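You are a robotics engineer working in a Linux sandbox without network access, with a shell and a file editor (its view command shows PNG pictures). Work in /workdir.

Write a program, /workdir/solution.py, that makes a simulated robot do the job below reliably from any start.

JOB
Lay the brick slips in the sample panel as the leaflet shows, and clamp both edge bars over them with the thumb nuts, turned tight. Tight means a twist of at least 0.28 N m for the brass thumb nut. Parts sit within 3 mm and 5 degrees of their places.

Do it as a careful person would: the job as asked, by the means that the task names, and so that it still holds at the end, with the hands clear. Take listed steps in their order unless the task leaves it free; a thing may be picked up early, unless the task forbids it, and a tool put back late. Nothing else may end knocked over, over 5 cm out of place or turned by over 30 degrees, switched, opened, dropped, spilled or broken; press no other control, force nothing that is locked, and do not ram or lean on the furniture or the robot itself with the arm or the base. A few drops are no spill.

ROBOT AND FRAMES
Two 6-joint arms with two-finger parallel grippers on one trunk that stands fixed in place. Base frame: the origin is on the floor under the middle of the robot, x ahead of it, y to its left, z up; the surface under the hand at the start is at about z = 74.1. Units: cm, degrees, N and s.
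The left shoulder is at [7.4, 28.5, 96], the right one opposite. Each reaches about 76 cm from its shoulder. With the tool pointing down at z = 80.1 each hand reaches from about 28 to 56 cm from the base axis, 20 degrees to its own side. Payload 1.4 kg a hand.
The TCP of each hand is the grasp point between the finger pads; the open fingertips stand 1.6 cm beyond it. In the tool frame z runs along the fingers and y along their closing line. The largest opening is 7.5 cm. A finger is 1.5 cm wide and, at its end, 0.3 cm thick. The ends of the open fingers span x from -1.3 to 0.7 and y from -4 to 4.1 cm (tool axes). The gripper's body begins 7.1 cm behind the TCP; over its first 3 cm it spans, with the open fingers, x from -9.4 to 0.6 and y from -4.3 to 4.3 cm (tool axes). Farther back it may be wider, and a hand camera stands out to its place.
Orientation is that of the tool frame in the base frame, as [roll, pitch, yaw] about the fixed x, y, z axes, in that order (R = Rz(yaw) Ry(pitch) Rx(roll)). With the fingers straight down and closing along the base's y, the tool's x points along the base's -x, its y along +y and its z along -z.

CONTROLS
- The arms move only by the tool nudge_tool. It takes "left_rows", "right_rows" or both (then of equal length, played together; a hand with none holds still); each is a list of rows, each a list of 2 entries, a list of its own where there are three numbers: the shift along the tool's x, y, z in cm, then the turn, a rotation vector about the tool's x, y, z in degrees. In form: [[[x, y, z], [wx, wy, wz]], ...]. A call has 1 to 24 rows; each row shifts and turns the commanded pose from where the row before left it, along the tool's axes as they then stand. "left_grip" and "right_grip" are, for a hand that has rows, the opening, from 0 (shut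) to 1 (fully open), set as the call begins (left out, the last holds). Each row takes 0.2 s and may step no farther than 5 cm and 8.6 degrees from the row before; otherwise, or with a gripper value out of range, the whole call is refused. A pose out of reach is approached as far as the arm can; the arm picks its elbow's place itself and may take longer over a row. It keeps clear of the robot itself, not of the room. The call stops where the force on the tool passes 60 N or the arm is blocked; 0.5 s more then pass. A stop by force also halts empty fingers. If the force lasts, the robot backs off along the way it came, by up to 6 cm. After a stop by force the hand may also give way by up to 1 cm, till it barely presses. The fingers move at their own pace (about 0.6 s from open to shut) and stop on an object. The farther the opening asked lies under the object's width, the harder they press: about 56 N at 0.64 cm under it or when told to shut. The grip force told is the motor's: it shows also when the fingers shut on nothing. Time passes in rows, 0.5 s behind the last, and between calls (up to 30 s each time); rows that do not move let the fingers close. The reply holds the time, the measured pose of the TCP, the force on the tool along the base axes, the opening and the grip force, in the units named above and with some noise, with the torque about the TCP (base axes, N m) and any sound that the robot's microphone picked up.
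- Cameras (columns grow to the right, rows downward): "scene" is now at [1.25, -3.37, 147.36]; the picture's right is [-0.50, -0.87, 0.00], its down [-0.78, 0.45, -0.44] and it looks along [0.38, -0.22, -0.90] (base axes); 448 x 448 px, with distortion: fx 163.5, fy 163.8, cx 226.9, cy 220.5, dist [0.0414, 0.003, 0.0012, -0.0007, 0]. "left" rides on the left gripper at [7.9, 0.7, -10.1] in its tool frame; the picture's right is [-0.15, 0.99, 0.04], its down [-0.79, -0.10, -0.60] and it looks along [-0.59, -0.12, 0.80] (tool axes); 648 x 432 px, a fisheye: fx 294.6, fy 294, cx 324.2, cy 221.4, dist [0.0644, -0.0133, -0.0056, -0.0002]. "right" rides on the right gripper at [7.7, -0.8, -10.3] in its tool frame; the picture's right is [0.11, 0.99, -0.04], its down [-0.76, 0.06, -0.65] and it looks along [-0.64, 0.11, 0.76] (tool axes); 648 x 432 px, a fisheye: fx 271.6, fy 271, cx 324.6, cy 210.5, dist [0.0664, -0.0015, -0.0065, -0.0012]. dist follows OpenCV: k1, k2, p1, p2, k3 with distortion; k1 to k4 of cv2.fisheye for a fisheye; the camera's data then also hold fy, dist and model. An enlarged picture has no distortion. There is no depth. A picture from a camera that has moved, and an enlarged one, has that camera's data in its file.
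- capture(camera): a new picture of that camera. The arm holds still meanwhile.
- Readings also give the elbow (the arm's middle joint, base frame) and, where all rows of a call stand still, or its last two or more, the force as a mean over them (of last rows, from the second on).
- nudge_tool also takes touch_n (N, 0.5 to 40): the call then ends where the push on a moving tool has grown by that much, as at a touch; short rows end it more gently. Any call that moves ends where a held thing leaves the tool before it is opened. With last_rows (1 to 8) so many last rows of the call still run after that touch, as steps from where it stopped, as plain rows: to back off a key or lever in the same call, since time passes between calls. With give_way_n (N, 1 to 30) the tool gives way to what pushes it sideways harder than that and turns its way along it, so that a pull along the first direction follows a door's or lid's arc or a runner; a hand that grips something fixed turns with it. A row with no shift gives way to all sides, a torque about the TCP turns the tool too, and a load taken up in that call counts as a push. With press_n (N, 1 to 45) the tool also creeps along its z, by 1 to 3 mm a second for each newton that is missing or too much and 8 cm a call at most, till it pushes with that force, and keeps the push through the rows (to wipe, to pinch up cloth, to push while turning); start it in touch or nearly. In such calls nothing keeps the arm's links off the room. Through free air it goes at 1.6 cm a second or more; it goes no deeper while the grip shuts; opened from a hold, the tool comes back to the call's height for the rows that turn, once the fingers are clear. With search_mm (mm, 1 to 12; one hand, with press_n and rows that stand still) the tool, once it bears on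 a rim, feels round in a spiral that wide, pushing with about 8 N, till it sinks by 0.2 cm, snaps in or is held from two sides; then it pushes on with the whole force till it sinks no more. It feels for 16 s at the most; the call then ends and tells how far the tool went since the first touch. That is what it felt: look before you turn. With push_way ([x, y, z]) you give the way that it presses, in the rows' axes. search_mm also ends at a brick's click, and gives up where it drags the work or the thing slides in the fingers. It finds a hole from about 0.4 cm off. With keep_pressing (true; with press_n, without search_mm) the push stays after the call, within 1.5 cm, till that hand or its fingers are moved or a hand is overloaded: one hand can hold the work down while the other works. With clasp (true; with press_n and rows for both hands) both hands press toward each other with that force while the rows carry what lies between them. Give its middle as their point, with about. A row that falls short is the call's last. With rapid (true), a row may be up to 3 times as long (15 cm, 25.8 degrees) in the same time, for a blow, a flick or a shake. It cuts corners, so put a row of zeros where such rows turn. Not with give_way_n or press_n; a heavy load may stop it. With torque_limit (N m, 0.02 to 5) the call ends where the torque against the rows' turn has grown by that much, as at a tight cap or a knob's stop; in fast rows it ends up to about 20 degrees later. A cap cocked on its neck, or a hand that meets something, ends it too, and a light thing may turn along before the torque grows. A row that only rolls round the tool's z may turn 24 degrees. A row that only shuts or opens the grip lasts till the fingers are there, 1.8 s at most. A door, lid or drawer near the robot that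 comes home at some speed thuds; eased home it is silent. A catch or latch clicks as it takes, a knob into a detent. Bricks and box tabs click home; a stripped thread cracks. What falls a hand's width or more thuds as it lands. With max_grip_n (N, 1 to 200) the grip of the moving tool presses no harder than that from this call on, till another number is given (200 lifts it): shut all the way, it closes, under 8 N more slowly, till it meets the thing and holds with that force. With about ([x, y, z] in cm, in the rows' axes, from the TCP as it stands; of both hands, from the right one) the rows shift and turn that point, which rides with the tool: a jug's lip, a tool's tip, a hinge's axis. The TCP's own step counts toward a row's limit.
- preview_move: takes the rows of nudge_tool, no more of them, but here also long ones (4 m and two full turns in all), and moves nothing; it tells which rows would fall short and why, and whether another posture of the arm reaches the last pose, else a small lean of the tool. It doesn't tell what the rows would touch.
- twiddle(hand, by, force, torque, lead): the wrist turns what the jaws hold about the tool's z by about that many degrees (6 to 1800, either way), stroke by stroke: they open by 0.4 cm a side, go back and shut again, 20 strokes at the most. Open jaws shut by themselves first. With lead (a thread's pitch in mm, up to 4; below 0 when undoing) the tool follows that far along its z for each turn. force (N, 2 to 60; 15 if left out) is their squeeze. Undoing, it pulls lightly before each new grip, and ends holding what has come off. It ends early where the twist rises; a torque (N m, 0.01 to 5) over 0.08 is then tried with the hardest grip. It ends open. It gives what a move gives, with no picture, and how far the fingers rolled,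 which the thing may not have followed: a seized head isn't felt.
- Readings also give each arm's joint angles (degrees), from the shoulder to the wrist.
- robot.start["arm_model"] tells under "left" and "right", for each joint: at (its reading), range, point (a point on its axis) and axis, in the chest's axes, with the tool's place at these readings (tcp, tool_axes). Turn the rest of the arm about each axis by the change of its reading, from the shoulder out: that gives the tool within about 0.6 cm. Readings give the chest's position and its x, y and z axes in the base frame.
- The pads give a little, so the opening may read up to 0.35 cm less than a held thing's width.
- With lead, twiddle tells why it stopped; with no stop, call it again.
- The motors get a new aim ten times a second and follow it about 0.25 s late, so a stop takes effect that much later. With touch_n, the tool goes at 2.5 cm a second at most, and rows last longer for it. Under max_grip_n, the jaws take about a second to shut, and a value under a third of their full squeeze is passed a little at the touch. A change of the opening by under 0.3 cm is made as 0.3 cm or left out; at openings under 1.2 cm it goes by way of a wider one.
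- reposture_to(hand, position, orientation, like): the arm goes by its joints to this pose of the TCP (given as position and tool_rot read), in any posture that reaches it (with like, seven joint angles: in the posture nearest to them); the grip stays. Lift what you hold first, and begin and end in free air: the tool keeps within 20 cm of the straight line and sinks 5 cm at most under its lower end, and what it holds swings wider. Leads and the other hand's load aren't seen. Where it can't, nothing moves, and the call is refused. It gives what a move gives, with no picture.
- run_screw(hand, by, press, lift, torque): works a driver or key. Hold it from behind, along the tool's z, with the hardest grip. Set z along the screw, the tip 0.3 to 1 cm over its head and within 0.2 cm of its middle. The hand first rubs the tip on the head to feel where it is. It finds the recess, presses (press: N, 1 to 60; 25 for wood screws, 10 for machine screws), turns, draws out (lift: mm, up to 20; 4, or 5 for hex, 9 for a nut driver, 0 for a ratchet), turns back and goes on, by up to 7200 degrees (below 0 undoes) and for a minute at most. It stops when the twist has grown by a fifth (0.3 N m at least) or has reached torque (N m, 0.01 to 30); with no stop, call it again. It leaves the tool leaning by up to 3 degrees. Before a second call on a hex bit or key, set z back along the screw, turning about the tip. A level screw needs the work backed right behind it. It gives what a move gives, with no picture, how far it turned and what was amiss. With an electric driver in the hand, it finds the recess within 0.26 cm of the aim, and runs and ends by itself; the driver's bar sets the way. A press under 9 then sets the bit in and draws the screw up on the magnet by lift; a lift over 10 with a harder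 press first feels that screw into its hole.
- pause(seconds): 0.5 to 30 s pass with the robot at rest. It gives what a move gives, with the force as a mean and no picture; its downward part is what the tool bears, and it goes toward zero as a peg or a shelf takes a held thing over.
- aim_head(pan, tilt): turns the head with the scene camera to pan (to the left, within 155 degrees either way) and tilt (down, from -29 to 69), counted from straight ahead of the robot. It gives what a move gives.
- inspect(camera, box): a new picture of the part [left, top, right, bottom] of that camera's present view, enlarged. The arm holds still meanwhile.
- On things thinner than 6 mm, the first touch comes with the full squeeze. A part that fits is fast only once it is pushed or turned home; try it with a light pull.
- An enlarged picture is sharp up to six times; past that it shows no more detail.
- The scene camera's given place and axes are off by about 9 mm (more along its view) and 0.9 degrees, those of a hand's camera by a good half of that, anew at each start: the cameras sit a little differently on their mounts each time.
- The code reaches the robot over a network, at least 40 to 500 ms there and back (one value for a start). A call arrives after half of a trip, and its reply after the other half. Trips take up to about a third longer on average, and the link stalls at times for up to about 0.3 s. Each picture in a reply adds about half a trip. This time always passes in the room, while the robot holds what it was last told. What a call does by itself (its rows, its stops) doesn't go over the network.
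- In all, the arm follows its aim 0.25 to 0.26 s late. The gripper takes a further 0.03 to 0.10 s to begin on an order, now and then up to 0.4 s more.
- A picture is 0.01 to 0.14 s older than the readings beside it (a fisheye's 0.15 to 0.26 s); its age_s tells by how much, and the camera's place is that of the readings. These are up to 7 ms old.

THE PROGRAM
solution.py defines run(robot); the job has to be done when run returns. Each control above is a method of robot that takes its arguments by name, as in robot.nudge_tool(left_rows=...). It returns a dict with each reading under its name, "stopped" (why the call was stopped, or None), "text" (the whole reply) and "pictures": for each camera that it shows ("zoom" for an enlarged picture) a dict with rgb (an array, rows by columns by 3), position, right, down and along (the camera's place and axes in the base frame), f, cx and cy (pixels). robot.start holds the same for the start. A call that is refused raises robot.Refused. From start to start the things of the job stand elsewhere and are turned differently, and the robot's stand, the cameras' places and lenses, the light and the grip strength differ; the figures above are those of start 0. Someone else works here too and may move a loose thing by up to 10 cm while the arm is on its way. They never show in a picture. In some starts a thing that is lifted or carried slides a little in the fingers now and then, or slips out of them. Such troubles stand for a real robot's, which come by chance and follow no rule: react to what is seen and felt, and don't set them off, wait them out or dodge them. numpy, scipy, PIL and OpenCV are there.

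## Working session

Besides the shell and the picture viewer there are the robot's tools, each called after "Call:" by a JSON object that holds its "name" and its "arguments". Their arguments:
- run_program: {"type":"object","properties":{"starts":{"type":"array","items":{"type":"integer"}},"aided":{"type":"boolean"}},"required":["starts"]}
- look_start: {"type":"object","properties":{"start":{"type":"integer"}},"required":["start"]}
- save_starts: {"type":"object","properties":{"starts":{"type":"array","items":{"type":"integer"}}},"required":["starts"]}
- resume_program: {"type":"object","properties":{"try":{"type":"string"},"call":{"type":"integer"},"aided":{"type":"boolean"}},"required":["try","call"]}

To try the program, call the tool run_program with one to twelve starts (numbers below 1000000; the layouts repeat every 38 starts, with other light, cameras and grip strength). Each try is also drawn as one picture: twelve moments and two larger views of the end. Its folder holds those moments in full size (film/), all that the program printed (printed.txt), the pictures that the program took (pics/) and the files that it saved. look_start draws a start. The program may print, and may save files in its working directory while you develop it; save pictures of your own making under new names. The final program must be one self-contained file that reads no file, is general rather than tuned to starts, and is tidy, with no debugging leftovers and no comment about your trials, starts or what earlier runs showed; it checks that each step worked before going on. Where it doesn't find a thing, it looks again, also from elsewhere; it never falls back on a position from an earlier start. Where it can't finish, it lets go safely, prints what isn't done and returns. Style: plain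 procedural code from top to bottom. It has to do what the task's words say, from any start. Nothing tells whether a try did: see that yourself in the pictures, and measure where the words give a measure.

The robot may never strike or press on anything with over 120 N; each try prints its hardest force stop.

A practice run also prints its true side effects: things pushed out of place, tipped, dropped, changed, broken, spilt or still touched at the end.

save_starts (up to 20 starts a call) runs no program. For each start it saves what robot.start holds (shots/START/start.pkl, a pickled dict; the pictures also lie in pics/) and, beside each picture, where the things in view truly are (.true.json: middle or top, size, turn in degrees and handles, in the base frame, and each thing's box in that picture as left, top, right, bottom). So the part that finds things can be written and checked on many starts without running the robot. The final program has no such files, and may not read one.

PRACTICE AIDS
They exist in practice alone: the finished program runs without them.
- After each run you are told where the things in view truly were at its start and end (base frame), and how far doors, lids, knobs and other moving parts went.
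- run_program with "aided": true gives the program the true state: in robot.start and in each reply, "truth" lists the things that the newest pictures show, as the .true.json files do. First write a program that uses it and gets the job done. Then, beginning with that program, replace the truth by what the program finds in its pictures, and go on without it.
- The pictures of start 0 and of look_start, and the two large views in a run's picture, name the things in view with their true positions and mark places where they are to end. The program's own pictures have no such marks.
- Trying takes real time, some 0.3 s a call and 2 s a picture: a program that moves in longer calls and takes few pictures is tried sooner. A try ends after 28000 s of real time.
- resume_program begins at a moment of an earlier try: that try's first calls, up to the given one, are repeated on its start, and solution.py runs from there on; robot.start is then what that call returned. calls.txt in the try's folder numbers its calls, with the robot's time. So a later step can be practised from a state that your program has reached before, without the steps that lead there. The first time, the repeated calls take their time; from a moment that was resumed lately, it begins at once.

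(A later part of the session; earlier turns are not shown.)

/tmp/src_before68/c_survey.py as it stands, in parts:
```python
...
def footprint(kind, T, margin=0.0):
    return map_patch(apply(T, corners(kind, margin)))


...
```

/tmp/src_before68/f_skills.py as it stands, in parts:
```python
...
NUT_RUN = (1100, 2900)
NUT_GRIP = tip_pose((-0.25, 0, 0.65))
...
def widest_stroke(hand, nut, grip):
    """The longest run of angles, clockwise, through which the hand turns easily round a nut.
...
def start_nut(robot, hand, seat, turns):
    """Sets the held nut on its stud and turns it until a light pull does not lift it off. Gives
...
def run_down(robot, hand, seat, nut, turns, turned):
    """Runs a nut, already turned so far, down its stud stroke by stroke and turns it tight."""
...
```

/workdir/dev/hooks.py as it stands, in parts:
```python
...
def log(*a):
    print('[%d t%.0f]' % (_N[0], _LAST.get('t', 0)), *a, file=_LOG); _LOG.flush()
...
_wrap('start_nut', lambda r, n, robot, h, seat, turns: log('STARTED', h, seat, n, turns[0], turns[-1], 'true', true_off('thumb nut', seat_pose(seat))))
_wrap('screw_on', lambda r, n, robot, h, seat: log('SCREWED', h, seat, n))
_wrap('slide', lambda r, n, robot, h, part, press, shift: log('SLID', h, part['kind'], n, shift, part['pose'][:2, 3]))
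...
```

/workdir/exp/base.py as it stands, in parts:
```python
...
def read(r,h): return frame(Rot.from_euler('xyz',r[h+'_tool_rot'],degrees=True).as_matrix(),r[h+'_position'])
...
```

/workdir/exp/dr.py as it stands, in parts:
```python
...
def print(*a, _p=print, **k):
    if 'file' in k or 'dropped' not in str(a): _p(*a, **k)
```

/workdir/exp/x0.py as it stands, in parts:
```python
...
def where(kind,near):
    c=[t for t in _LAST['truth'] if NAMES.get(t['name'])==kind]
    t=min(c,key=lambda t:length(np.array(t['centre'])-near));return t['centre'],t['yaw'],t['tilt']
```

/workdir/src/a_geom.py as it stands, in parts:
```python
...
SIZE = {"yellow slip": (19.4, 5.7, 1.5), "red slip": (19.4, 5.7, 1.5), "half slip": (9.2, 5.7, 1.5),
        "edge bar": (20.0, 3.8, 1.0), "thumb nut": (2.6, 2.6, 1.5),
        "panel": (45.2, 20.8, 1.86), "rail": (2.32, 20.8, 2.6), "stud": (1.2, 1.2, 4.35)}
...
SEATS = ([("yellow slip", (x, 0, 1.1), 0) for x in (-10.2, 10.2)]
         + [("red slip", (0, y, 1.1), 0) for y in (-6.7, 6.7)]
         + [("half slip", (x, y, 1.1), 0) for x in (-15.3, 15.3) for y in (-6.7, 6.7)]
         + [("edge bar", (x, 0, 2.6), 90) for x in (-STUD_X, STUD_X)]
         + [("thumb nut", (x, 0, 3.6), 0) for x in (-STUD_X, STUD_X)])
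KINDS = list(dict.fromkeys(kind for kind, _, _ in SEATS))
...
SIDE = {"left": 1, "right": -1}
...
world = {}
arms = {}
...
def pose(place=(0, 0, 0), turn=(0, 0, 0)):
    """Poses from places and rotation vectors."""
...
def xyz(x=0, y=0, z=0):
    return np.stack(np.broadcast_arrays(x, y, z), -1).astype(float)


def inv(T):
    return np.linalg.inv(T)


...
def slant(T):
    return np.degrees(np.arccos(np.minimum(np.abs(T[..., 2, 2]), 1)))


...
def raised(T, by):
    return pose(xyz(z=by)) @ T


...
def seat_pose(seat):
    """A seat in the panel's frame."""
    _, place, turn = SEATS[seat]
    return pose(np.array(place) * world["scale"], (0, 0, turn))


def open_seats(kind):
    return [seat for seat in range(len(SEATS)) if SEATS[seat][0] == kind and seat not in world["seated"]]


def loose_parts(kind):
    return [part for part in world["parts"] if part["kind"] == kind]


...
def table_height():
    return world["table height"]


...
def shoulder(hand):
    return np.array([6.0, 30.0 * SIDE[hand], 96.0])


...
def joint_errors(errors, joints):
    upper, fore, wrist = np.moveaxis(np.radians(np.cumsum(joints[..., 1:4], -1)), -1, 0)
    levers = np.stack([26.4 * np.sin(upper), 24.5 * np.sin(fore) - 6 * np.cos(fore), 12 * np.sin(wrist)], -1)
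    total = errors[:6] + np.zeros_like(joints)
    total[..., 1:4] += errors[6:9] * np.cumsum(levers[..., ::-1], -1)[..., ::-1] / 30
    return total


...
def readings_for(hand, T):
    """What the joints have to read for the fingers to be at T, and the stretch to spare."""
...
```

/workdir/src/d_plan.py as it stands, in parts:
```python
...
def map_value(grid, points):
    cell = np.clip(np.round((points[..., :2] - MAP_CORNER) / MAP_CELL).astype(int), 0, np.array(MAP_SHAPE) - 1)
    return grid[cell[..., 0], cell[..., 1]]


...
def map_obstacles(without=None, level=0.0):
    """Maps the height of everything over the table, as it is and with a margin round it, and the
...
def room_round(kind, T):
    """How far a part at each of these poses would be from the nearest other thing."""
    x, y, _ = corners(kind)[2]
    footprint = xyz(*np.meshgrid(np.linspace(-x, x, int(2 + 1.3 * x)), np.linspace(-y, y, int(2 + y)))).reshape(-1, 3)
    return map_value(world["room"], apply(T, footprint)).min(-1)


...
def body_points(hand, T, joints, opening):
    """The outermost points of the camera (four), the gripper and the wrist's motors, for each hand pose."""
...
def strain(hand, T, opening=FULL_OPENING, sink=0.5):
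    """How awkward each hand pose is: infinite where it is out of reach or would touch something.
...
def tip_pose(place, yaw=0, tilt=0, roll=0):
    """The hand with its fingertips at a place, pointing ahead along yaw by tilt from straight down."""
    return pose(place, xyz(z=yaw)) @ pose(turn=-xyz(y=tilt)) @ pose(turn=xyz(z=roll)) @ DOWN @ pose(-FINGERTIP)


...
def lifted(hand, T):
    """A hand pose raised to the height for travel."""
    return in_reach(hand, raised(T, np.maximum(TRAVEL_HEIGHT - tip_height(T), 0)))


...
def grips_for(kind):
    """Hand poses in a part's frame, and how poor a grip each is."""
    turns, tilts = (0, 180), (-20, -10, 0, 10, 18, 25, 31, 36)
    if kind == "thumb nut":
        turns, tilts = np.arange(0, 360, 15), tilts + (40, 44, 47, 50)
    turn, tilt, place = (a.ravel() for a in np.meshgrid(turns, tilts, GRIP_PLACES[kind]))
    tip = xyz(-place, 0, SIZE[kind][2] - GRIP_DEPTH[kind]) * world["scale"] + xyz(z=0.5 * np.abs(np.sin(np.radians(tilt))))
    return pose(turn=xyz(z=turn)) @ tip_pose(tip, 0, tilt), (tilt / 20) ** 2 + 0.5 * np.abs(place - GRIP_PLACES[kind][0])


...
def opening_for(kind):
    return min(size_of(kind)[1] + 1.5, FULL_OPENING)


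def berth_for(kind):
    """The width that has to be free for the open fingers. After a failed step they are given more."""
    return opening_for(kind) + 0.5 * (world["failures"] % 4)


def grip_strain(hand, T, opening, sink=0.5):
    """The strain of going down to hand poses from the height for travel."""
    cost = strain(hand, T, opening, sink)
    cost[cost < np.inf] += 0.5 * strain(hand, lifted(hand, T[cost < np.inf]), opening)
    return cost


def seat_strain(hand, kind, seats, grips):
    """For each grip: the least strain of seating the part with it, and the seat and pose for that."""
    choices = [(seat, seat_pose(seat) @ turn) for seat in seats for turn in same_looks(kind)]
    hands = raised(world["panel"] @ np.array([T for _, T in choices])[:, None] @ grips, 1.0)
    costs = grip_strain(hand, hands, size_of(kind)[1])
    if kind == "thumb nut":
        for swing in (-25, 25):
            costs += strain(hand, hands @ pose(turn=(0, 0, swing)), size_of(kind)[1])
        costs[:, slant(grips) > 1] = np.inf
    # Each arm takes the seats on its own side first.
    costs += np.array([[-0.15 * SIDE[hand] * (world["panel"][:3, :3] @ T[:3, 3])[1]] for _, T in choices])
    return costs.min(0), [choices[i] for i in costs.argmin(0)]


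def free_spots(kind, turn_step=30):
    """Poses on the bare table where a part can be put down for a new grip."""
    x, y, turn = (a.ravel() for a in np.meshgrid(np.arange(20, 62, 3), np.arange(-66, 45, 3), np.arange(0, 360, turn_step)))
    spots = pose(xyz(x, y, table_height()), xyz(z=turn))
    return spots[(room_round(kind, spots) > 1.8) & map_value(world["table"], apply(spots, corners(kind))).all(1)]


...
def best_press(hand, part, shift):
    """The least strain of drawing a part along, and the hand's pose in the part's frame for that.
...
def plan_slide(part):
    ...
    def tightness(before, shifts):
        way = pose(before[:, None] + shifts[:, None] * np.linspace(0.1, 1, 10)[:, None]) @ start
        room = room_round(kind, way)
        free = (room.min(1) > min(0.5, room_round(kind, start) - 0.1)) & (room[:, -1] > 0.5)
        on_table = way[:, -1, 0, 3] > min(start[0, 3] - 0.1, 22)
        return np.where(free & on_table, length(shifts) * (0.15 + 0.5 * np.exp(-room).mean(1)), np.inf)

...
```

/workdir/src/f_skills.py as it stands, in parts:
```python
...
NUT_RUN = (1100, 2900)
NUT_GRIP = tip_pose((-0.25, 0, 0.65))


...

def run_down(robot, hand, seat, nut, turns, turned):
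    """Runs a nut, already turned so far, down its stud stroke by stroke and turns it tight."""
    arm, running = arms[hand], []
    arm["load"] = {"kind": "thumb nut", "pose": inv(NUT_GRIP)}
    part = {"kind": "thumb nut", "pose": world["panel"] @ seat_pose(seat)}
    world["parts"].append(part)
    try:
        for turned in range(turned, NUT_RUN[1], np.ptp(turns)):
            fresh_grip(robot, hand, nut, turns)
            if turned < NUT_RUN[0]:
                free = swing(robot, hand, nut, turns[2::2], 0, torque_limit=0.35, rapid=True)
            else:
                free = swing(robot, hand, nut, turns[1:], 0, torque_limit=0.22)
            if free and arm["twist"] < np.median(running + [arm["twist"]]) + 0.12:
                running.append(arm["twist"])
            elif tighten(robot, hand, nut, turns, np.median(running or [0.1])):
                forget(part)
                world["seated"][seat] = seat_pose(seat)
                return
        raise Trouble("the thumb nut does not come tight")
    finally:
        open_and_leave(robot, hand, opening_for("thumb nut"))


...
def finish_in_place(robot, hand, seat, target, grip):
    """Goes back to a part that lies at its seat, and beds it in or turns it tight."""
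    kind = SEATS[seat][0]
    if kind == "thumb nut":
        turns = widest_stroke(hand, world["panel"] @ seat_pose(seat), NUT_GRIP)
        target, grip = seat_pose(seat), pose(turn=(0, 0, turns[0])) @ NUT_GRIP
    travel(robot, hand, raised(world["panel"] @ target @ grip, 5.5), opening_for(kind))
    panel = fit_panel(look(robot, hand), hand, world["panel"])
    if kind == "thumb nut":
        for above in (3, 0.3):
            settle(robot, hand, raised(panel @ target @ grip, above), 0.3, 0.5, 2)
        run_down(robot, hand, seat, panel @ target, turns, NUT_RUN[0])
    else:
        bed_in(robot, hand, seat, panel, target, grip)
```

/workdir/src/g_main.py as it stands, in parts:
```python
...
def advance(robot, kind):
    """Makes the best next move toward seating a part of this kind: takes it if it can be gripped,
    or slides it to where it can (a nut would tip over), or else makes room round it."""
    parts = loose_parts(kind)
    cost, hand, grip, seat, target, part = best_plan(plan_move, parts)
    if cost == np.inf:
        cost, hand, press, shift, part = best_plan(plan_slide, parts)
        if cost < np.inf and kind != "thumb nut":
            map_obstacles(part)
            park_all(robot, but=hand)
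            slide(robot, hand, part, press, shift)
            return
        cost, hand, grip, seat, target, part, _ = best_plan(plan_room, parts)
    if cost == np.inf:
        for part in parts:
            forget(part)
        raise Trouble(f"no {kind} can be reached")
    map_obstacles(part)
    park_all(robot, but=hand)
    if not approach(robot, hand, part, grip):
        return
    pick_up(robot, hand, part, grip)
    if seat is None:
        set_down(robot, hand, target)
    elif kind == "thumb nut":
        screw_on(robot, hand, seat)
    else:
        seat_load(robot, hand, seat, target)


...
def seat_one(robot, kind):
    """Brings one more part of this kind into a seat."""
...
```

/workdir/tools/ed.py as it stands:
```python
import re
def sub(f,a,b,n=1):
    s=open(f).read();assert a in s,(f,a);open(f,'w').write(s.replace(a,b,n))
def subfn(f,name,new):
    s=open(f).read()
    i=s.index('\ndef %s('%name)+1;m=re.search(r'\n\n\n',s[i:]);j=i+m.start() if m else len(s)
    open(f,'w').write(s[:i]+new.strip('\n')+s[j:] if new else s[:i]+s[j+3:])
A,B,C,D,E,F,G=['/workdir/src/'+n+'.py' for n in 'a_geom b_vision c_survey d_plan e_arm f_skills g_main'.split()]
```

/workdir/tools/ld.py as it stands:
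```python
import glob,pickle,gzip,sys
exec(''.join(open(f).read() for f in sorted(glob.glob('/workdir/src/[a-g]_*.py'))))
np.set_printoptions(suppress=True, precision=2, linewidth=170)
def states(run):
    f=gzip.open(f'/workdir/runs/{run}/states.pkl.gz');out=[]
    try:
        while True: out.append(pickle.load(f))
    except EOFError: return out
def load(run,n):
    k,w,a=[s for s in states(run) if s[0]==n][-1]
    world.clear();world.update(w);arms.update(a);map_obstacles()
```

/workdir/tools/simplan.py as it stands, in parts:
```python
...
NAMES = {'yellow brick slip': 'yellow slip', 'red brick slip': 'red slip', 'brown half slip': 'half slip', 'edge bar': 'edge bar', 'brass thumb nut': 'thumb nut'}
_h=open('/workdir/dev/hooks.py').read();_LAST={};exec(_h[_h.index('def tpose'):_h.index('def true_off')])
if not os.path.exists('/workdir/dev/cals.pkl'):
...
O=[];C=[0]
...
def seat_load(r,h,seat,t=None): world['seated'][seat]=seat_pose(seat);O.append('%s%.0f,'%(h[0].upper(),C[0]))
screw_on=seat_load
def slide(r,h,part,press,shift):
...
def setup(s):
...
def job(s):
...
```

```bash
cd /workdir && export OMP_NUM_THREADS=1 OPENBLAS_NUM_THREADS=1; grep -h -E "^[0-9]+ (33|12) " /tmp/sp[01].txt | sed -E 's/Y:.* T:/T:/'; cat > /tmp/t3.py <<'P'
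import sys;sys.argv=sys.argv[:1]
exec(open('/workdir/tools/simplan.py').read())
for s in (12,240,109,185):
    job(s);p=loose_parts('thumb nut')[0];kind=p['kind'];map_obstacles(p);grips,poor=grips_for(kind)
    print(p['pose'][:3,3],open_seats(kind),(world['panel']@seat_pose(open_seats(kind)[0]))[:3,3])
    spots=free_spots(kind,360)
    for h in SIDE:
        take=grip_strain(h,p['pose']@grips,berth_for(kind));put=seat_strain(h,kind,open_seats(kind),grips)[0]
        there=grip_strain(h,spots[:,None]@grips,opening_for(kind))
        print(h,'take',take.min(),slant(grips[take<99]),'put',put.min(),'spots with that grip',np.isfinite(there[:,take<99]).any(1).sum(),len(spots))
        row=[]
        for tilt in (36,40,44,47,50,54):
            tip=xyz(0,0,1.5-1.15)*world['scale']+xyz(z=.5*np.sin(np.radians(tilt)))
            T=p['pose']@pose(turn=xyz(z=np.arange(0,360,15)))@tip_pose(tip,0,tilt)
            sp=readings_for(h,T)[1];i=sp.argmax()
            body=body_points(h,T[i:i+1],readings_for(h,T[i:i+1])[0],4.2)
            row.append('%d:%.1f/%.0f/%.0f/b%.1f'%(tilt,sp.max(),strain(h,T,4.2).min(),grip_strain(h,T,4.2).min(),body[...,2].min()-table_height()))
        if sp.max()>-1: print('    ',h,*row)
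P
python3 /tmp/t3.py
```

```text
12 12 056_start160 w12  T:s8,R-3,ROOM!no thumbROOM!no thumbROOM!no thumbROOM!no thumbROOM!no thumb STUCK
33 33 w147  T:s7,R-3,s18,L-0, 6s
50 12 059_start257 w1000  T:s8,R-3,ROOM!no thumbROOM!no thumbROOM!no thumbROOM!no thumbROOM!no thumb STUCK
71 33 068_start506 w33  T:R-3,ROOM!no thumbROOM!no thumbROOM!no thumbROOM!no thumbROOM!no thumb STUCK
88 12 w12  T:s8,R-3,s17,L2, 4s
109 33 056_start120 w147  T:R-3,ROOM!no thumbROOM!no thumbROOM!no thumbROOM!no thumbROOM!no thumb STUCK
126 12 w12  T:s7,R-3,s22,R6, 5s
147 33 048_start11 w1021  T:R-3,ROOM!no thumbROOM!no thumbROOM!no thumbROOM!no thumbROOM!no thumb STUCK
164 12 056_start120 w12 moved r T:s8,R-3,ROOM!no thumbROOM!no thumbROOM!no thumbROOM!no thumbROOM!no thumb STUCK
185 33 051_start19 w33  T:R-3,ROOM!no thumbROOM!no thumbROOM!no thumbROOM!no thumbROOM!no thumb STUCK
202 12 w12 moved h T:s7,R-3,s23,R6, 4s
223 33 051_start29 w1021 moved e T:R-3,ROOM!no thumbROOM!no thumbROOM!no thumbROOM!no thumbROOM!no thumb STUCK
240 12 068_start502 w1000 moved h T:s8,R-3,ROOM!no thumbROOM!no thumbROOM!no thumbROOM!no thumbROOM!no thumb STUCK
261 33 054_start53 w147  T:R-3,ROOM!no thumbROOM!no thumbROOM!no thumbROOM!no thumbROOM!no thumb STUCK
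278 12 w1000 moved r T:s7,R-3,s14,L1, 5s
299 33 w1021 moved h T:R2,s17,L3, 6s
316 12 w1000  T:s8,R-3,s14,L0, 5s
337 33 w33 moved y T:s7,R-3,s17,L0, 7s
354 12 w1000  T:s8,R-3,s25,R7, 5s
375 33 051_start19 w1021  T:R-3,ROOM!no thumbROOM!no thumbROOM!no thumbROOM!no thumbROOM!no thumb STUCK
12 12 056_start160 w12  Y:R-1,R3, R:R0,s16,R9, H:L-2,R4,R8,L9, E:R-3,L-2, T:s8,R-3,ROOM!no thumbROOM!no thumbROOM!no thumbROOM!no thumbROOM!no thumb STUCK
[66.23  0.77 75.72] [10] [45.83 -0.58 79.6 ]
left take 2.836529272743519 [44. 44. 47. 47. 47.] put inf spots with that grip 116 175
     left 36:-2.1/inf/inf/b4.0 40:-0.5/inf/inf/b3.1 44:1.0/3/3/b2.1 47:2.1/2/3/b1.4 50:3.1/inf/inf/b0.7 54:4.4/inf/inf/b-0.4
right take inf [] put inf spots with that grip 0 175
     right 36:-3.9/inf/inf/b4.3 40:-2.2/inf/inf/b4.0 44:-0.7/inf/inf/b3.4 47:0.4/inf/inf/b2.6 50:1.5/inf/inf/b1.9 54:2.8/inf/inf/b0.8
240 12 068_start502 w1000 moved h Y:R-1,R3, R:R0,s8,R1, H:L-1,R4,R8,L9, E:R-3,L-2, T:s8,R-3,ROOM!no thumbROOM!no thumbROOM!no thumbROOM!no thumbROOM!no thumb STUCK
[67.78  0.24 74.06] [10] [47.35 -1.15 77.93]
left take 2.0302896183827333 [44. 44. 47. 47. 47. 50. 50. 50.] put inf spots with that grip 117 169
     left 36:-2.1/inf/inf/b4.3 40:-0.5/inf/inf/b3.8 44:1.0/2/3/b2.8 47:2.1/2/2/b2.0 50:3.2/2/2/b1.2 54:4.5/inf/inf/b0.1
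right take inf [] put inf spots with that grip 0 169
     right 36:-3.8/inf/inf/b4.3 40:-2.2/inf/inf/b4.0 44:-0.7/inf/inf/b3.1 47:0.4/inf/inf/b2.4 50:1.5/inf/inf/b1.7 54:2.8/inf/inf/b0.6
109 33 056_start120 w147  Y:R-1,L3, R:R0,R5, H:R-2,L8,d3/4@15,R2,ROOMs18,d12/9@30,d12/6@30,R12, E:R-3,L6, T:R-3,ROOM!no thumbROOM!no thumbROOM!no thumbROOM!no thumbROOM!no thumb STUCK
[ 68.65 -50.1   73.64] [10] [49.23  5.71 77.13]
left take inf [] put inf spots with that grip 0 251
right take 2.0830406836910615 [44. 44. 44. 47. 47. 47. 47. 50. 50. 50. 50. 50.] put inf spots with that grip 140 251
     right 36:-2.1/inf/inf/b4.3 40:-0.4/inf/inf/b3.6 44:1.2/2/3/b2.6 47:2.3/2/2/b1.9 50:3.4/3/3/b1.1 54:4.7/inf/inf/b0.0
185 33 051_start19 w33  Y:R-1,L4, R:R0,L3, H:R-2,L8,d3/2@15,R-0,ROOMs17,d12/8@30,R14, E:R-3,s6,L-1, T:R-3,ROOM!no thumbROOM!no thumbROOM!no thumbROOM!no thumbROOM!no thumb STUCK
[ 70.04 -48.9   72.54] [10] [50.5   6.83 76.03]
left take inf [] put inf spots with that grip 0 236
right take 1.2315198350646561 [40. 40. 44. 44. 44. 44. 47. 47. 47. 47. 47. 50. 50. 50. 50. 50.] put inf spots with that grip 149 236
     right 36:-0.9/inf/inf/b4.3 40:0.8/2/3/b3.8 44:2.3/1/1/b2.9 47:3.4/1/1/b2.2 50:4.5/2/2/b1.5 54:5.8/inf/inf/b0.5
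```

```bash
cd /workdir && export OMP_NUM_THREADS=1 OPENBLAS_NUM_THREADS=1; cat > /tmp/t3.py <<'P'
import sys;sys.argv=sys.argv[:1]
exec(open('/workdir/tools/simplan.py').read())
kind='thumb nut'
for s in (12,164,240,50,109,147,185,223,261,375,71,33,88,126):
    setup(s);world['parts']=[];world['seated']={i:seat_pose(i) for i in range(10)};grips,poor=grips_for(kind)
    row=[]
    for st in (4.35,1):
        SIZE['stud']=(1.2,1.2,st);map_obstacles()
        row.append([round(seat_strain(h,kind,[10],grips)[0].min(),1) for h in SIDE])
    N=world['panel']@seat_pose(10);T=N@pose(turn=xyz(z=np.arange(0,360,3)))@NUT_GRIP
    sp={a:readings_for('left',raised(T,a))[1] for a in (0,1,3)}
    print(s,s%38,np.array(row).tolist(),N[:3,3],[('%.1f'%v.max(),3*(v>.25).sum()) for v in sp.values()])
P
python3 /tmp/t3.py
```

```text
12 12 [[inf, inf], [inf, inf]] [45.83 -0.58 79.6 ] [('6.6', np.int64(249)), ('6.4', np.int64(243)), ('6.0', np.int64(228))]
164 12 [[inf, inf], [inf, inf]] [45.83 -0.58 79.6 ] [('6.5', np.int64(234)), ('6.3', np.int64(228)), ('5.8', np.int64(216))]
240 12 [[inf, inf], [inf, inf]] [47.35 -1.15 77.93] [('6.5', np.int64(243)), ('6.3', np.int64(237)), ('5.9', np.int64(222))]
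50 12 [[inf, inf], [inf, inf]] [47.35 -1.15 77.93] [('6.4', np.int64(240)), ('6.2', np.int64(237)), ('5.8', np.int64(222))]
109 33 [[inf, inf], [inf, inf]] [49.23  5.71 77.13] [('5.9', np.int64(222)), ('5.7', np.int64(216)), ('5.3', np.int64(204))]
147 33 [[inf, inf], [inf, inf]] [50.54  5.9  77.51] [('5.4', np.int64(210)), ('5.2', np.int64(207)), ('4.8', np.int64(195))]
185 33 [[inf, inf], [inf, inf]] [50.5   6.83 76.03] [('4.9', np.int64(201)), ('4.7', np.int64(195)), ('4.2', np.int64(183))]
223 33 [[inf, inf], [inf, inf]] [50.54  5.9  77.51] [('5.4', np.int64(207)), ('5.2', np.int64(204)), ('4.8', np.int64(195))]
261 33 [[inf, inf], [inf, inf]] [49.23  5.71 77.13] [('5.1', np.int64(201)), ('4.9', np.int64(195)), ('4.5', np.int64(186))]
375 33 [[inf, inf], [inf, inf]] [50.54  5.9  77.51] [('4.6', np.int64(192)), ('4.4', np.int64(186)), ('3.9', np.int64(174))]
71 33 [[inf, inf], [inf, inf]] [50.5   6.83 76.03] [('5.8', np.int64(210)), ('5.6', np.int64(204)), ('5.2', np.int64(195))]
33 33 [[-0.7, inf], [-0.7, inf]] [49.23  5.71 77.13] [('8.0', np.int64(309)), ('7.8', np.int64(297)), ('7.3', np.int64(276))]
88 12 [[2.0, inf], [2.0, inf]] [45.83 -0.58 79.6 ] [('6.8', np.int64(252)), ('6.6', np.int64(246)), ('6.1', np.int64(234))]
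126 12 [[inf, 6.1], [inf, 6.1]] [45.83 -0.58 79.6 ] [('5.7', np.int64(219)), ('5.5', np.int64(213)), ('5.1', np.int64(201))]
```

```bash
cd /workdir && export OMP_NUM_THREADS=1 OPENBLAS_NUM_THREADS=1; cat > /tmp/t3.py <<'P'
import sys;sys.argv=sys.argv[:1]
exec(open('/workdir/tools/simplan.py').read())
kind='thumb nut'
for s in (12,164,240,50,109,147,185,223,261,375,71,33,88,126):
    setup(s);world['parts']=[];world['seated']={i:seat_pose(i) for i in range(10)};map_obstacles()
    N=world['panel']@seat_pose(10);print(s,s%38,N[:3,3])
    for h in SIDE:
        turns=np.arange(-90,91,15);b=np.degrees(np.arctan2(*(N[:2,3]-shoulder(h)[:2])[::-1]))
        T=pose(N[:3,3]+(0,0,1),xyz(z=turns+b))@NUT_GRIP;j,sp=readings_for(h,T);t=j+joint_errors(arms[h]['errors'],j)
        L=lifted(h,T);jl,_=readings_for(h,L);tl=jl+joint_errors(arms[h]['errors'],jl)
        if sp.max()>0: print('   ',h,'spare %.1f'%sp.max(),'j4 read',j[[2,4,6,8,10],3].round(1),'true',t[[2,4,6,8,10],3].round(1),'lifted',jl[6,3].round(1),tl[6,3].round(1))
P
python3 /tmp/t3.py; grep -h -E "STARTED|out of reach" runs/056_start147/out.txt runs/038_start12/out.txt runs/038_start33/out.txt | cut -c1-200; python3 - <<'P'
import pickle
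d=pickle.load(open('/workdir/shots/33/start.pkl','rb'))
print([j['range'] for j in d['arm_model']['left']['joints']] if 'joints' in d['arm_model']['left'] else d['arm_model']['left'])
P
```

```text
12 12 [45.83 -0.58 79.6 ]
    left spare 2.3 j4 read [80.6 86.5 86.2 86.2 80. ] true [80.5 86.4 86.2 86.2 79.9] lifted 78.6 78.5
    right spare 2.0 j4 read [88.7 88.4 88.2 88.1 88.2] true [87.1 86.7 86.5 86.5 86.5] lifted 80.7 79.1
164 12 [45.83 -0.58 79.6 ]
    left spare 2.0 j4 read [89.3 88.9 88.6 88.6 87.9] true [87.8 87.5 87.2 87.2 86.4] lifted 81.3 79.9
    right spare 2.4 j4 read [80.3 87.5 87.6 87.9 86.8] true [80.  87.2 87.3 87.6 86.5] lifted 80.2 79.9
240 12 [47.35 -1.15 77.93]
    left spare 2.2 j4 read [82.7 86.3 86.1 86.1 80.7] true [83.  86.6 86.4 86.4 81. ] lifted 78.5 78.8
    right spare 1.8 j4 read [88.7 88.4 88.1 88.  88.1] true [87.  86.6 86.3 86.2 86.3] lifted 80.7 78.9
50 12 [47.35 -1.15 77.93]
    left spare 2.2 j4 read [81.5 86.7 86.6 86.7 83.9] true [81.2 86.4 86.3 86.4 83.6] lifted 79.0 78.7
    right spare 2.2 j4 read [84.1 88.6 88.5 88.5 88.6] true [82.1 86.6 86.5 86.5 86.6] lifted 81.0 78.9
109 33 [49.23  5.71 77.13]
    left spare 1.5 j4 read [88.7 88.4 88.1 88.1 88.2] true [87.3 86.9 86.7 86.6 86.8] lifted 81.4 80.0
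147 33 [50.54  5.9  77.51]
    left spare 1.2 j4 read [86.6 86.  85.6 85.6 85.8] true [86.1 85.5 85.2 85.1 85.3] lifted 78.8 78.3
185 33 [50.5   6.83 76.03]
    left spare 0.8 j4 read [88.4 87.9 87.7 87.9 88.5] true [86.1 85.6 85.4 85.6 86.2] lifted 81.1 78.8
223 33 [50.54  5.9  77.51]
    left spare 1.1 j4 read [86.9 86.4 86.1 86.  86.2] true [86.4 85.9 85.6 85.5 85.7] lifted 79.3 78.8
261 33 [49.23  5.71 77.13]
    left spare 1.2 j4 read [89.  88.8 88.9 89.2 89.7] true [85.2 85.  85.1 85.4 85.9] lifted 82.1 78.3
375 33 [50.54  5.9  77.51]
    left spare 0.5 j4 read [88.3 87.8 87.7 87.9 88.4] true [86.  85.5 85.4 85.6 86.1] lifted 81.1 78.8
71 33 [50.5   6.83 76.03]
    left spare 1.2 j4 read [89.2 89.  88.9 88.9 89. ] true [86.7 86.5 86.4 86.4 86.5] lifted 82.2 79.7
33 33 [49.23  5.71 77.13]
    left spare 3.6 j4 read [66.9 76.1 81.3 76.6 67.5] true [73.5 82.7 87.9 83.2 74.1] lifted 73.9 80.5
88 12 [45.83 -0.58 79.6 ]
    left spare 2.5 j4 read [78.3 86.4 86.4 86.5 80.7] true [78.  86.2 86.1 86.2 80.5] lifted 78.7 78.4
    right spare 1.7 j4 read [88.7 88.4 88.3 88.5 88.9] true [85.8 85.5 85.4 85.6 85.9] lifted 80.8 77.9
126 12 [45.83 -0.58 79.6 ]
    left spare 1.5 j4 read [88.8 88.4 88.2 88.3 88.6] true [86.4 86.  85.9 86.  86.3] lifted 80.9 78.5
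    right spare 3.5 j4 read [70.7 84.2 84.2 84.3 71. ] true [73.5 87.  87.  87.  73.8] lifted 76.3 79.0
[585 t1003] STARTED right 11 16 180 36 true [-0.01  0.14  0.67  0.  ]
[715 t1294] STARTED left 10 31 186 138 true [ 0.01 -0.14  0.77  0.  ]
[517 t1035] STARTED right 11 17 162 18 true [-0.03 -0.1   0.71  0.  ]
[633 t1309] STARTED right 10 14 252 180 true [0.03 0.1  0.81 0.  ]
[538 t836] STARTED right 11 22 180 36 true [-0.01  0.14  0.67  0.  ]
[624 t1041] STARTED left 10 11 192 144 true [ 0.01 -0.14  0.77  0.  ]
{'at': [46.76, 22.12, 0.0, 84.47, 72.95, 90.31, 46.56], 'range': [[-148.0, 173.0], [-88.0, 118.0], [0.0, 0.0], [2.0, 175.0], [-88.0, 88.0], [2.0, 178.0], [-118.0, 118.0]], 'point': [[6.0, 30.0, -4.09], [7.37, 28.54, 0.0], [7.37, 28.54, 0.0], [14.18, 21.3, 24.46], [31.44, 2.95, 23.21], [34.19, 0.03, 15.84], [31.51, 2.9, 12.28]], 'axis': [[0.0, 0.0, -1.0], [0.7285, 0.6851, 0.0], [0.0, 0.0, 0.0], [0.7285, 0.6851, 0.0], [0.7285, 0.6851, 0.0], [0.6851, -0.7284, 0.008], [-0.0095, 0.0021, 1.0]], 'slides': [False, False, False, False, False, False, False], 'tcp': [27.24, 2.89, -0.86], 'tool_axes': [[-1.0, 0.0034, -0.0095], [0.0034, 1.0, -0.0021], [0.0095, -0.0021, -1.0]]}
```

```bash
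cd /workdir && export OMP_NUM_THREADS=1 OPENBLAS_NUM_THREADS=1; cat >> tools/simplan.py <<'P'
def draw_map(fn='/tmp/a.png'):
    map_obstacles();im=np.dstack([np.clip(world['heights']*50,0,255)]*3).astype(np.uint8);im[...,0]=np.maximum(im[...,0],90*world['table'])
    for p in world['parts']: im[footprint(p['kind'],p['pose'])]=(0,0,255)
    im=cv2.resize(im[250:40:-1,360:10:-1],None,fx=3,fy=3,interpolation=0)
    if fn: cv2.imwrite(fn,im)
    return im
P
cat > /tmp/t3.py <<'P'
import sys;sys.argv=sys.argv[:1]
exec(open('/workdir/tools/simplan.py').read())
setup(310)
for k in KINDS[:1]*2+KINDS[1:2]: seat_one(None,k)
draw_map();part=loose_parts('red slip')[0];print(part['pose']);map_obstacles(part);kind='red slip'
for sh in [(0,-3,0),(0,-8,0),(0,-12,0),(-1.2,-12,0),(0,3,0)]:
    for h in SIDE: print(sh,h,best_press(h,part,np.array(sh,float))[0])
grips,poor=grips_for(kind)
for dy in range(0,-32,-3):
    print(dy,[ (round(float(min((grip_strain(h,pose((dx,dy,0))@part['pose']@grips[poor<2],8.4)).min() for h in SIDE)),1), round(float(room_round(kind,pose((dx,dy,0))@part['pose'])),1)) for dx in (-1,0,3,6,10)])
P
python3 /tmp/t3.py
```

```text
[[  0.12  -0.99   0.    21.9 ]
 [  0.99   0.12   0.   -40.05]
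 [  0.     0.     1.    75.18]
 [  0.     0.     0.     1.  ]]
(0, -3, 0) left inf
(0, -3, 0) right 1.1149998776778531
(0, -8, 0) left inf
(0, -8, 0) right 1.259947820824727
(0, -12, 0) left inf
(0, -12, 0) right 1.0614435968666645
(-1.2, -12, 0) left inf
(-1.2, -12, 0) right 1.0961646700887784
(0, 3, 0) left inf
(0, 3, 0) right 1.3789794904145012
0 [(inf, 2.2), (inf, 1.1), (inf, -0.2), (inf, -0.2), (inf, -0.2)]
-3 [(inf, 1.9), (inf, 1.0), (inf, -0.2), (inf, -0.2), (inf, -0.2)]
-6 [(inf, 1.8), (inf, 0.6), (inf, -0.2), (inf, -0.2), (inf, -0.2)]
-9 [(inf, 1.4), (inf, 0.2), (inf, -0.2), (4.6, -0.2), (2.8, -0.2)]
-12 [(0.2, 1.0), (0.2, 0.2), (0.4, -0.2), (0.3, -0.2), (4.8, -0.2)]
-15 [(0.1, 1.0), (0.1, -0.2), (0.1, -0.2), (0.1, -0.2), (0.0, -0.2)]
-18 [(0.1, 1.5), (0.1, 1.0), (0.0, 0.6), (0.0, 0.4), (0.0, 0.2)]
-21 [(0.1, 4.4), (0.1, 4.1), (0.0, 3.7), (0.0, 3.4), (0.0, 3.0)]
-24 [(0.1, 7.2), (0.1, 7.0), (0.0, 6.6), (0.0, 6.3), (0.0, 6.0)]
-27 [(0.0, 10.4), (0.0, 10.1), (0.0, 9.7), (0.0, 9.4), (0.0, 6.8)]
-30 [(0.0, 13.2), (0.0, 13.0), (0.0, 12.6), (0.0, 10.4), (0.0, 6.4)]
```

View /tmp/a.png

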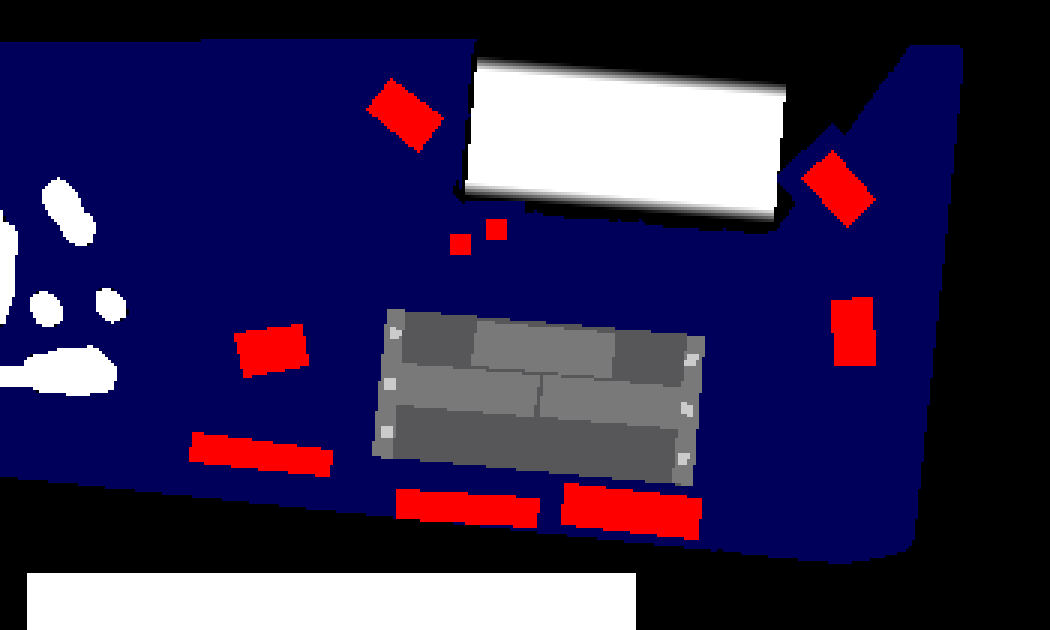

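```bash
cd /workdir && export OMP_NUM_THREADS=1 OPENBLAS_NUM_THREADS=1; cat > /tmp/e2.py <<'P'
exec(open('/workdir/tools/ed.py').read())
sub(D,'''        on_table = way[:, -1, 0, 3] > min(start[0, 3] - 0.1, 22)
''','''        end = way[:, -1, :3, 3]
        on_table = (end[:, 0] > min(start[0, 3] - 0.1, 22)) | map_value(world["table"], end - (2, 0, 0))
''')
sub(D,'tilts + (40, 44, 47, 50)','tilts + (3, 6, 40, 44, 47, 50, 52, 54)')
sub(D,'''        costs[:, slant(grips) > 1] = np.inf
''','''        # A nut is turned with the hand upright, or leaning a little where the wrist is at its limit.
        costs += np.where(slant(grips) < 7, 1.5 * slant(grips), np.inf)
''')
sub(G,'''        if cost < np.inf and kind != "thumb nut":''','''        if cost < np.inf and (kind != "thumb nut" or world["failures"] > 1):''')
sub(G,'''    or slides it to where it can (a nut would tip over), or else makes room round it."""''','''    or slides it to where it can, or else makes room round it. A nut may tip over when it is slid,
    so that is the last resort."""''')
sub(G,'screw_on(robot, hand, seat)','screw_on(robot, hand, seat, slant(grip))')
sub(F,'''NUT_GRIP = tip_pose((-0.25, 0, 0.65))
''','''

def turning_grip(tilt):
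    return tip_pose((-0.25, 0, 0.65), 0, tilt)
''')
sub(F,'def run_down(robot, hand, seat, nut, turns, turned):','def run_down(robot, hand, seat, nut, tilt, turns, turned):')
sub(F,'"pose": inv(NUT_GRIP)}','"pose": inv(turning_grip(tilt))}')
subfn(F,'screw_on','''
def screw_on(robot, hand, seat, tilt):
    """Screws the nut, held with the hand tilted so far, onto its stud."""
    load = arms[hand]["load"]
    load["pose"][:3, :3] = inv(turning_grip(tilt))[:3, :3]
    turns = widest_stroke(hand, world["panel"] @ seat_pose(seat), inv(load["pose"]))
    run_down(robot, hand, seat, start_nut(robot, hand, seat, turns), tilt, turns, np.ptp(turns))
''')
sub(F,'''    kind = SEATS[seat][0]
    if kind == "thumb nut":
        turns = widest_stroke(hand, world["panel"] @ seat_pose(seat), NUT_GRIP)
        target, grip = seat_pose(seat), pose(turn=(0, 0, turns[0])) @ NUT_GRIP
''','''    kind, tilt = SEATS[seat][0], slant(grip)
    if kind == "thumb nut":
        turns = widest_stroke(hand, world["panel"] @ seat_pose(seat), turning_grip(tilt))
        target, grip = seat_pose(seat), pose(turn=(0, 0, turns[0])) @ turning_grip(tilt)
''')
sub(F,'run_down(robot, hand, seat, panel @ target, turns, NUT_RUN[0])','run_down(robot, hand, seat, panel @ target, tilt, turns, NUT_RUN[0])')
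sub('/workdir/dev/hooks.py',"lambda r, n, robot, h, seat: log('SCREWED', h, seat, n)","lambda r, n, robot, h, seat, tilt: log('SCREWED', h, seat, n, 'tilt %.0f' % tilt)")
sub('/workdir/tools/simplan.py',"screw_on=seat_load","""def screw_on(r,h,seat,tilt):
    N=world['panel']@seat_pose(seat);turns=widest_stroke(h,N,turning_grip(tilt));st=strain(h,raised(N,.4)@pose(turn=xyz(z=turns))@turning_grip(tilt),4.2).max()
    seat_load(r,h,seat);O.append('[%.0f/%d/%.0f]'%(tilt,np.ptp(turns),st))""")
P
python3 /tmp/e2.py; grep -n NUT_GRIP src/* dev/hooks.py; cat > /tmp/t4.py <<'P'
import sys;S=list(map(int,sys.argv[1:]));sys.argv=sys.argv[:1]
exec(open('/workdir/tools/simplan.py').read())
for s in S: job(s)
P
(python3 /tmp/t4.py 158 310 120 6 82 330 64 33 88 126 > /tmp/o1.txt 2>&1 &); python3 /tmp/t4.py 12 164 240 50 109 147 185 223 261 375 71; sleep 10; cat /tmp/o1.txt
```

```text
12 12 w12  Y:R-1,R3, R:R0,s16,R9, H:L-2,R4,R8,L9, E:R-3,L-2, T:s8,R-3,[0/144/0]s23,L7,[3/72/3] 6s
164 12 w12 moved r Y:R-1,R3, R:R0,s15,R9, H:L-2,R4,R7,L10, E:R-3,L-2, T:s8,R-3,[0/144/0]s30,R14,[3/72/3] 6s
240 12 w1000 moved h Y:R-1,R3, R:R0,s8,R1, H:L-1,R4,R8,L9, E:R-3,L-2, T:s8,R-3,[0/144/0]s26,L11,[6/144/2] 6s
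50 12 w1000  Y:R-1,R3, R:R0,s17,s17,s17,s17,s17,R11, H:L-2,R4,R8,L9, E:R-3,L-2, T:s8,R-3,[0/144/0]s27,L11,[6/144/2] 6s
109 33 056_start120 w147  Y:R-1,L3, R:R0,R5, H:R-2,L8,d3/4@15,R2,ROOMs18,d12/9@30,d12/6@30,R12, E:R-3,L6, T:R-3,[0/144/0]ROOM!no thumbROOM!no thumbd12/6@43,d2/3@30,d5/2@15,d2/1@15,d1/1@15,d1/1@15,d2/1@15,d1/1@15,d2/1@15,d2/1@15,!the thumd1/1@15,d2/1@15,d2/1@15,d1/1@0,d1/1@15,d2/1@15,d2/1@0,d1/1@0,d3/1@0,d2/1@15,!the thumd2/1@15,d2/1@0,d2/1@15,d2/1@0,d2/1@0,d1/1@0,d2/1@0,d1/1@15,d2/1@0,d2/1@0,!the thum STUCK
147 33 048_start11 w1021  Y:R-1,L3, R:R0,R7, H:R-1,L9,d12/6@30,R5,ROOMs24,d12/14@30,d12/9@30,d11/7@15,d8/4@15,R14, E:R-3,L6, T:R-3,[0/144/0]ROOM!no thumbROOM!no thumbd12/6@43,d5/3@30,d3/1@15,d1/1@15,d2/1@15,d2/1@15,d2/1@15,d2/1@15,d2/1@15,d2/1@0,!the thumd2/1@0,d2/1@0,d2/1@0,d1/1@0,d2/1@0,d1/1@15,d1/1@0,d2/1@15,d2/1@0,d1/1@15,!the thumd2/1@15,d2/1@0,d2/1@0,d1/1@0,d1/1@0,d2/1@0,d2/1@15,d2/1@0,d2/1@0,d2/1@0,!the thum STUCK
185 33 051_start19 w33  Y:R-1,L4, R:R0,L3, H:R-2,L8,d3/2@15,R-0,ROOMs17,d12/8@30,R14, E:R-3,s6,L-1, T:R-3,[0/144/0]ROOM!no thumbROOM!no thumbd12/5@43,d8/3@30,d1/1@15,d1/1@15,d2/1@15,d2/1@0,d2/1@0,d1/1@0,d2/1@0,d2/1@0,!the thumd2/1@0,d2/1@0,d2/1@0,d2/1@0,d1/1@0,d2/1@0,d1/1@0,d2/1@0,d1/1@0,d2/1@15,!the thumd2/1@15,d3/1@0,d1/1@0,d2/1@15,d2/1@0,d2/1@0,d2/1@0,d2/1@15,d2/1@15,d1/1@0,!the thum STUCK
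223 33 051_start29 w1021 moved e Y:R-1,L3, R:R0,R7, H:R-2,L10,d5/4@15,R-0,ROOMs19,d12/10@30,d12/6@30,R12, E:R-3,L-1, T:R-3,[0/144/0]ROOM!no thumbROOM!no thumbd12/5@43,d3/2@30,d2/2@15,d2/2@15,d2/1@15,d2/1@15,d2/1@15,d2/1@15,d2/1@15,d2/1@15,!the thumd1/1@15,d1/1@15,d2/1@15,d2/1@15,d2/1@15,d1/1@15,d2/1@15,d1/1@15,d2/1@0,d2/1@0,!the thumd2/1@15,d1/1@0,d1/1@0,d2/1@0,d2/1@0,d2/1@0,d2/1@0,d1/1@0,d1/1@0,d2/1@0,!the thum STUCK
261 33 054_start53 w147  Y:R-1,L4, R:R0,R5, H:R-2,L9,d3/4@15,R1,ROOMs18,d12/9@30,d12/6@30,R12, E:R-3,s6,L-1, T:R-3,[0/144/0]ROOM!no thumbROOM!no thumbd12/6@43,d5/2@15,d1/1@15,d2/1@15,d2/1@15,d2/1@15,d2/1@15,d2/1@15,d1/1@15,d1/1@15,!the thumd2/1@15,d2/1@0,d2/1@0,d1/1@15,d1/1@15,d2/1@15,d1/1@15,d3/1@15,d1/1@15,d2/1@15,!the thumd1/1@0,d1/1@0,d1/1@0,d2/1@0,d2/1@0,d2/1@0,d1/1@0,d2/1@0,d1/1@0,d2/1@15,!the thum STUCK
375 33 051_start19 w1021  Y:R-1,L4, R:R0,L3, H:R-2,L9,d3/2@15,R-0,ROOMs17,d12/8@30,d12/5@30,R9, E:R-3,s6,L-1, T:R-3,[0/144/0]ROOM!no thumbROOM!no thumbd12/5@43,d5/2@15,d2/1@15,d2/1@15,d1/1@15,d2/1@15,d2/1@15,d2/1@15,d1/1@15,d2/1@15,!the thumd1/1@15,d3/1@15,d2/1@15,d1/1@0,d2/1@15,d2/1@15,d2/1@15,d2/1@15,d2/1@15,d1/1@15,!the thumd2/1@15,d1/1@15,d2/1@15,d2/1@15,d2/1@15,d1/1@15,d2/1@15,d2/1@15,d2/1@0,d2/1@0,!the thum STUCK
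71 33 068_start506 w33  Y:R-1,L4, R:R0,L3, H:R-2,L8,d3/3@15,R-0,ROOMs17,d11/9@30,d5/6@30,R10, E:R-3,s6,L-1, T:R-3,[0/144/0]ROOM!no thumbROOM!no thumbd12/6@43,d1/2@30,d2/2@15,d3/2@15,d3/1@15,d1/1@15,d2/1@15,d2/1@15,d2/1@15,d2/1@15,!the thumd2/1@15,d1/1@15,d1/1@15,d2/1@0,d2/1@0,d2/1@15,d2/1@15,d2/1@15,d1/1@15,d1/1@15,!the thumd2/1@15,d2/1@0,d2/1@15,d2/1@0,d2/1@15,d2/1@0,d2/1@15,d2/1@0,d1/1@15,d2/1@15,!the thum STUCK
158 6 w120  Y:R-1,L2, R:R0,d2/5@15,d11/4@15,R1, H:L-1,R1,d12/6@43,d8/3@30,R-1,d2/14@58,d12/8@43,R8, E:R-2,R9, T:R-1,[0/144/0]s8,L-1,[0/72/3] 10s
310 6 w120  Y:R-1,L2, R:R0,d12/5@15,R1, H:L-1,R1,d12/6@43,d8/2@30,R-2,d12/9@43,R7, E:R-3,L13, T:R-2,[0/144/0]s7,L-1,[0/72/2] 9s
120 6 w120  Y:R-1,L2, R:R0,d12/5@15,R2, H:L-1,R2,d12/7@43,d8/3@30,R-1,d2/15@58,d2/14@58,d12/8@43,R8, E:R-2,R7, T:R0,[0/144/0]s8,L-1,[0/72/2] 10s
6 6 w120 moved e Y:R-1,L3, R:R0,d12/5@15,R1, H:L-1,R1,d12/7@43,d8/3@30,R-1,d2/14@58,d12/8@43,R8, E:R-3,L2, T:R-1,[0/144/0]s10,L1,[0/48/2] 9s
82 6 w120  Y:R-1,L5, R:R0,d12/5@15,R1, H:L-1,R2,d12/7@43,d8/3@30,R-1,d2/15@58,d12/9@43,R8, E:R-2,L1, T:R0,[0/144/0]s12,L3,[0/48/2] 9s
330 26 w1014  Y:L-1,L9, R:R0,R3, H:L-1,R-1,L6,R8, E:R-3,L-3, T:s8,R-3,[0/144/0]s24,s5,L-3,[0/144/0] 5s
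64 26 w1014  Y:L-1,L9, R:R0,R3, H:L-1,R-1,L6,R8, E:R-3,L-3, T:s8,R-3,[0/144/0]s24,s5,L-3,[0/144/0] 5s
33 33 w147  Y:R-1,L1, R:R0,R5, H:R-1,L3,d5/5@30,R1,d12/11@30,d12/6@30,d5/2@15,s17,R10, E:R-3,L4, T:s7,R-3,[0/144/0]s18,L-0,[0/72/3] 9s
88 12 w12  Y:R-1,R3, R:R0,s16,R10, H:L-2,R4,R8,L9, E:R-3,L-2, T:s8,R-3,[0/144/0]s17,L2,[0/48/2] 6s
126 12 w12  Y:R-1,R3, R:R0,s15,R9, H:L-2,R3,R7,s15,R5, E:R-3,L-2, T:s7,R-3,[0/144/0]s22,R6,[0/72/3] 7s
```

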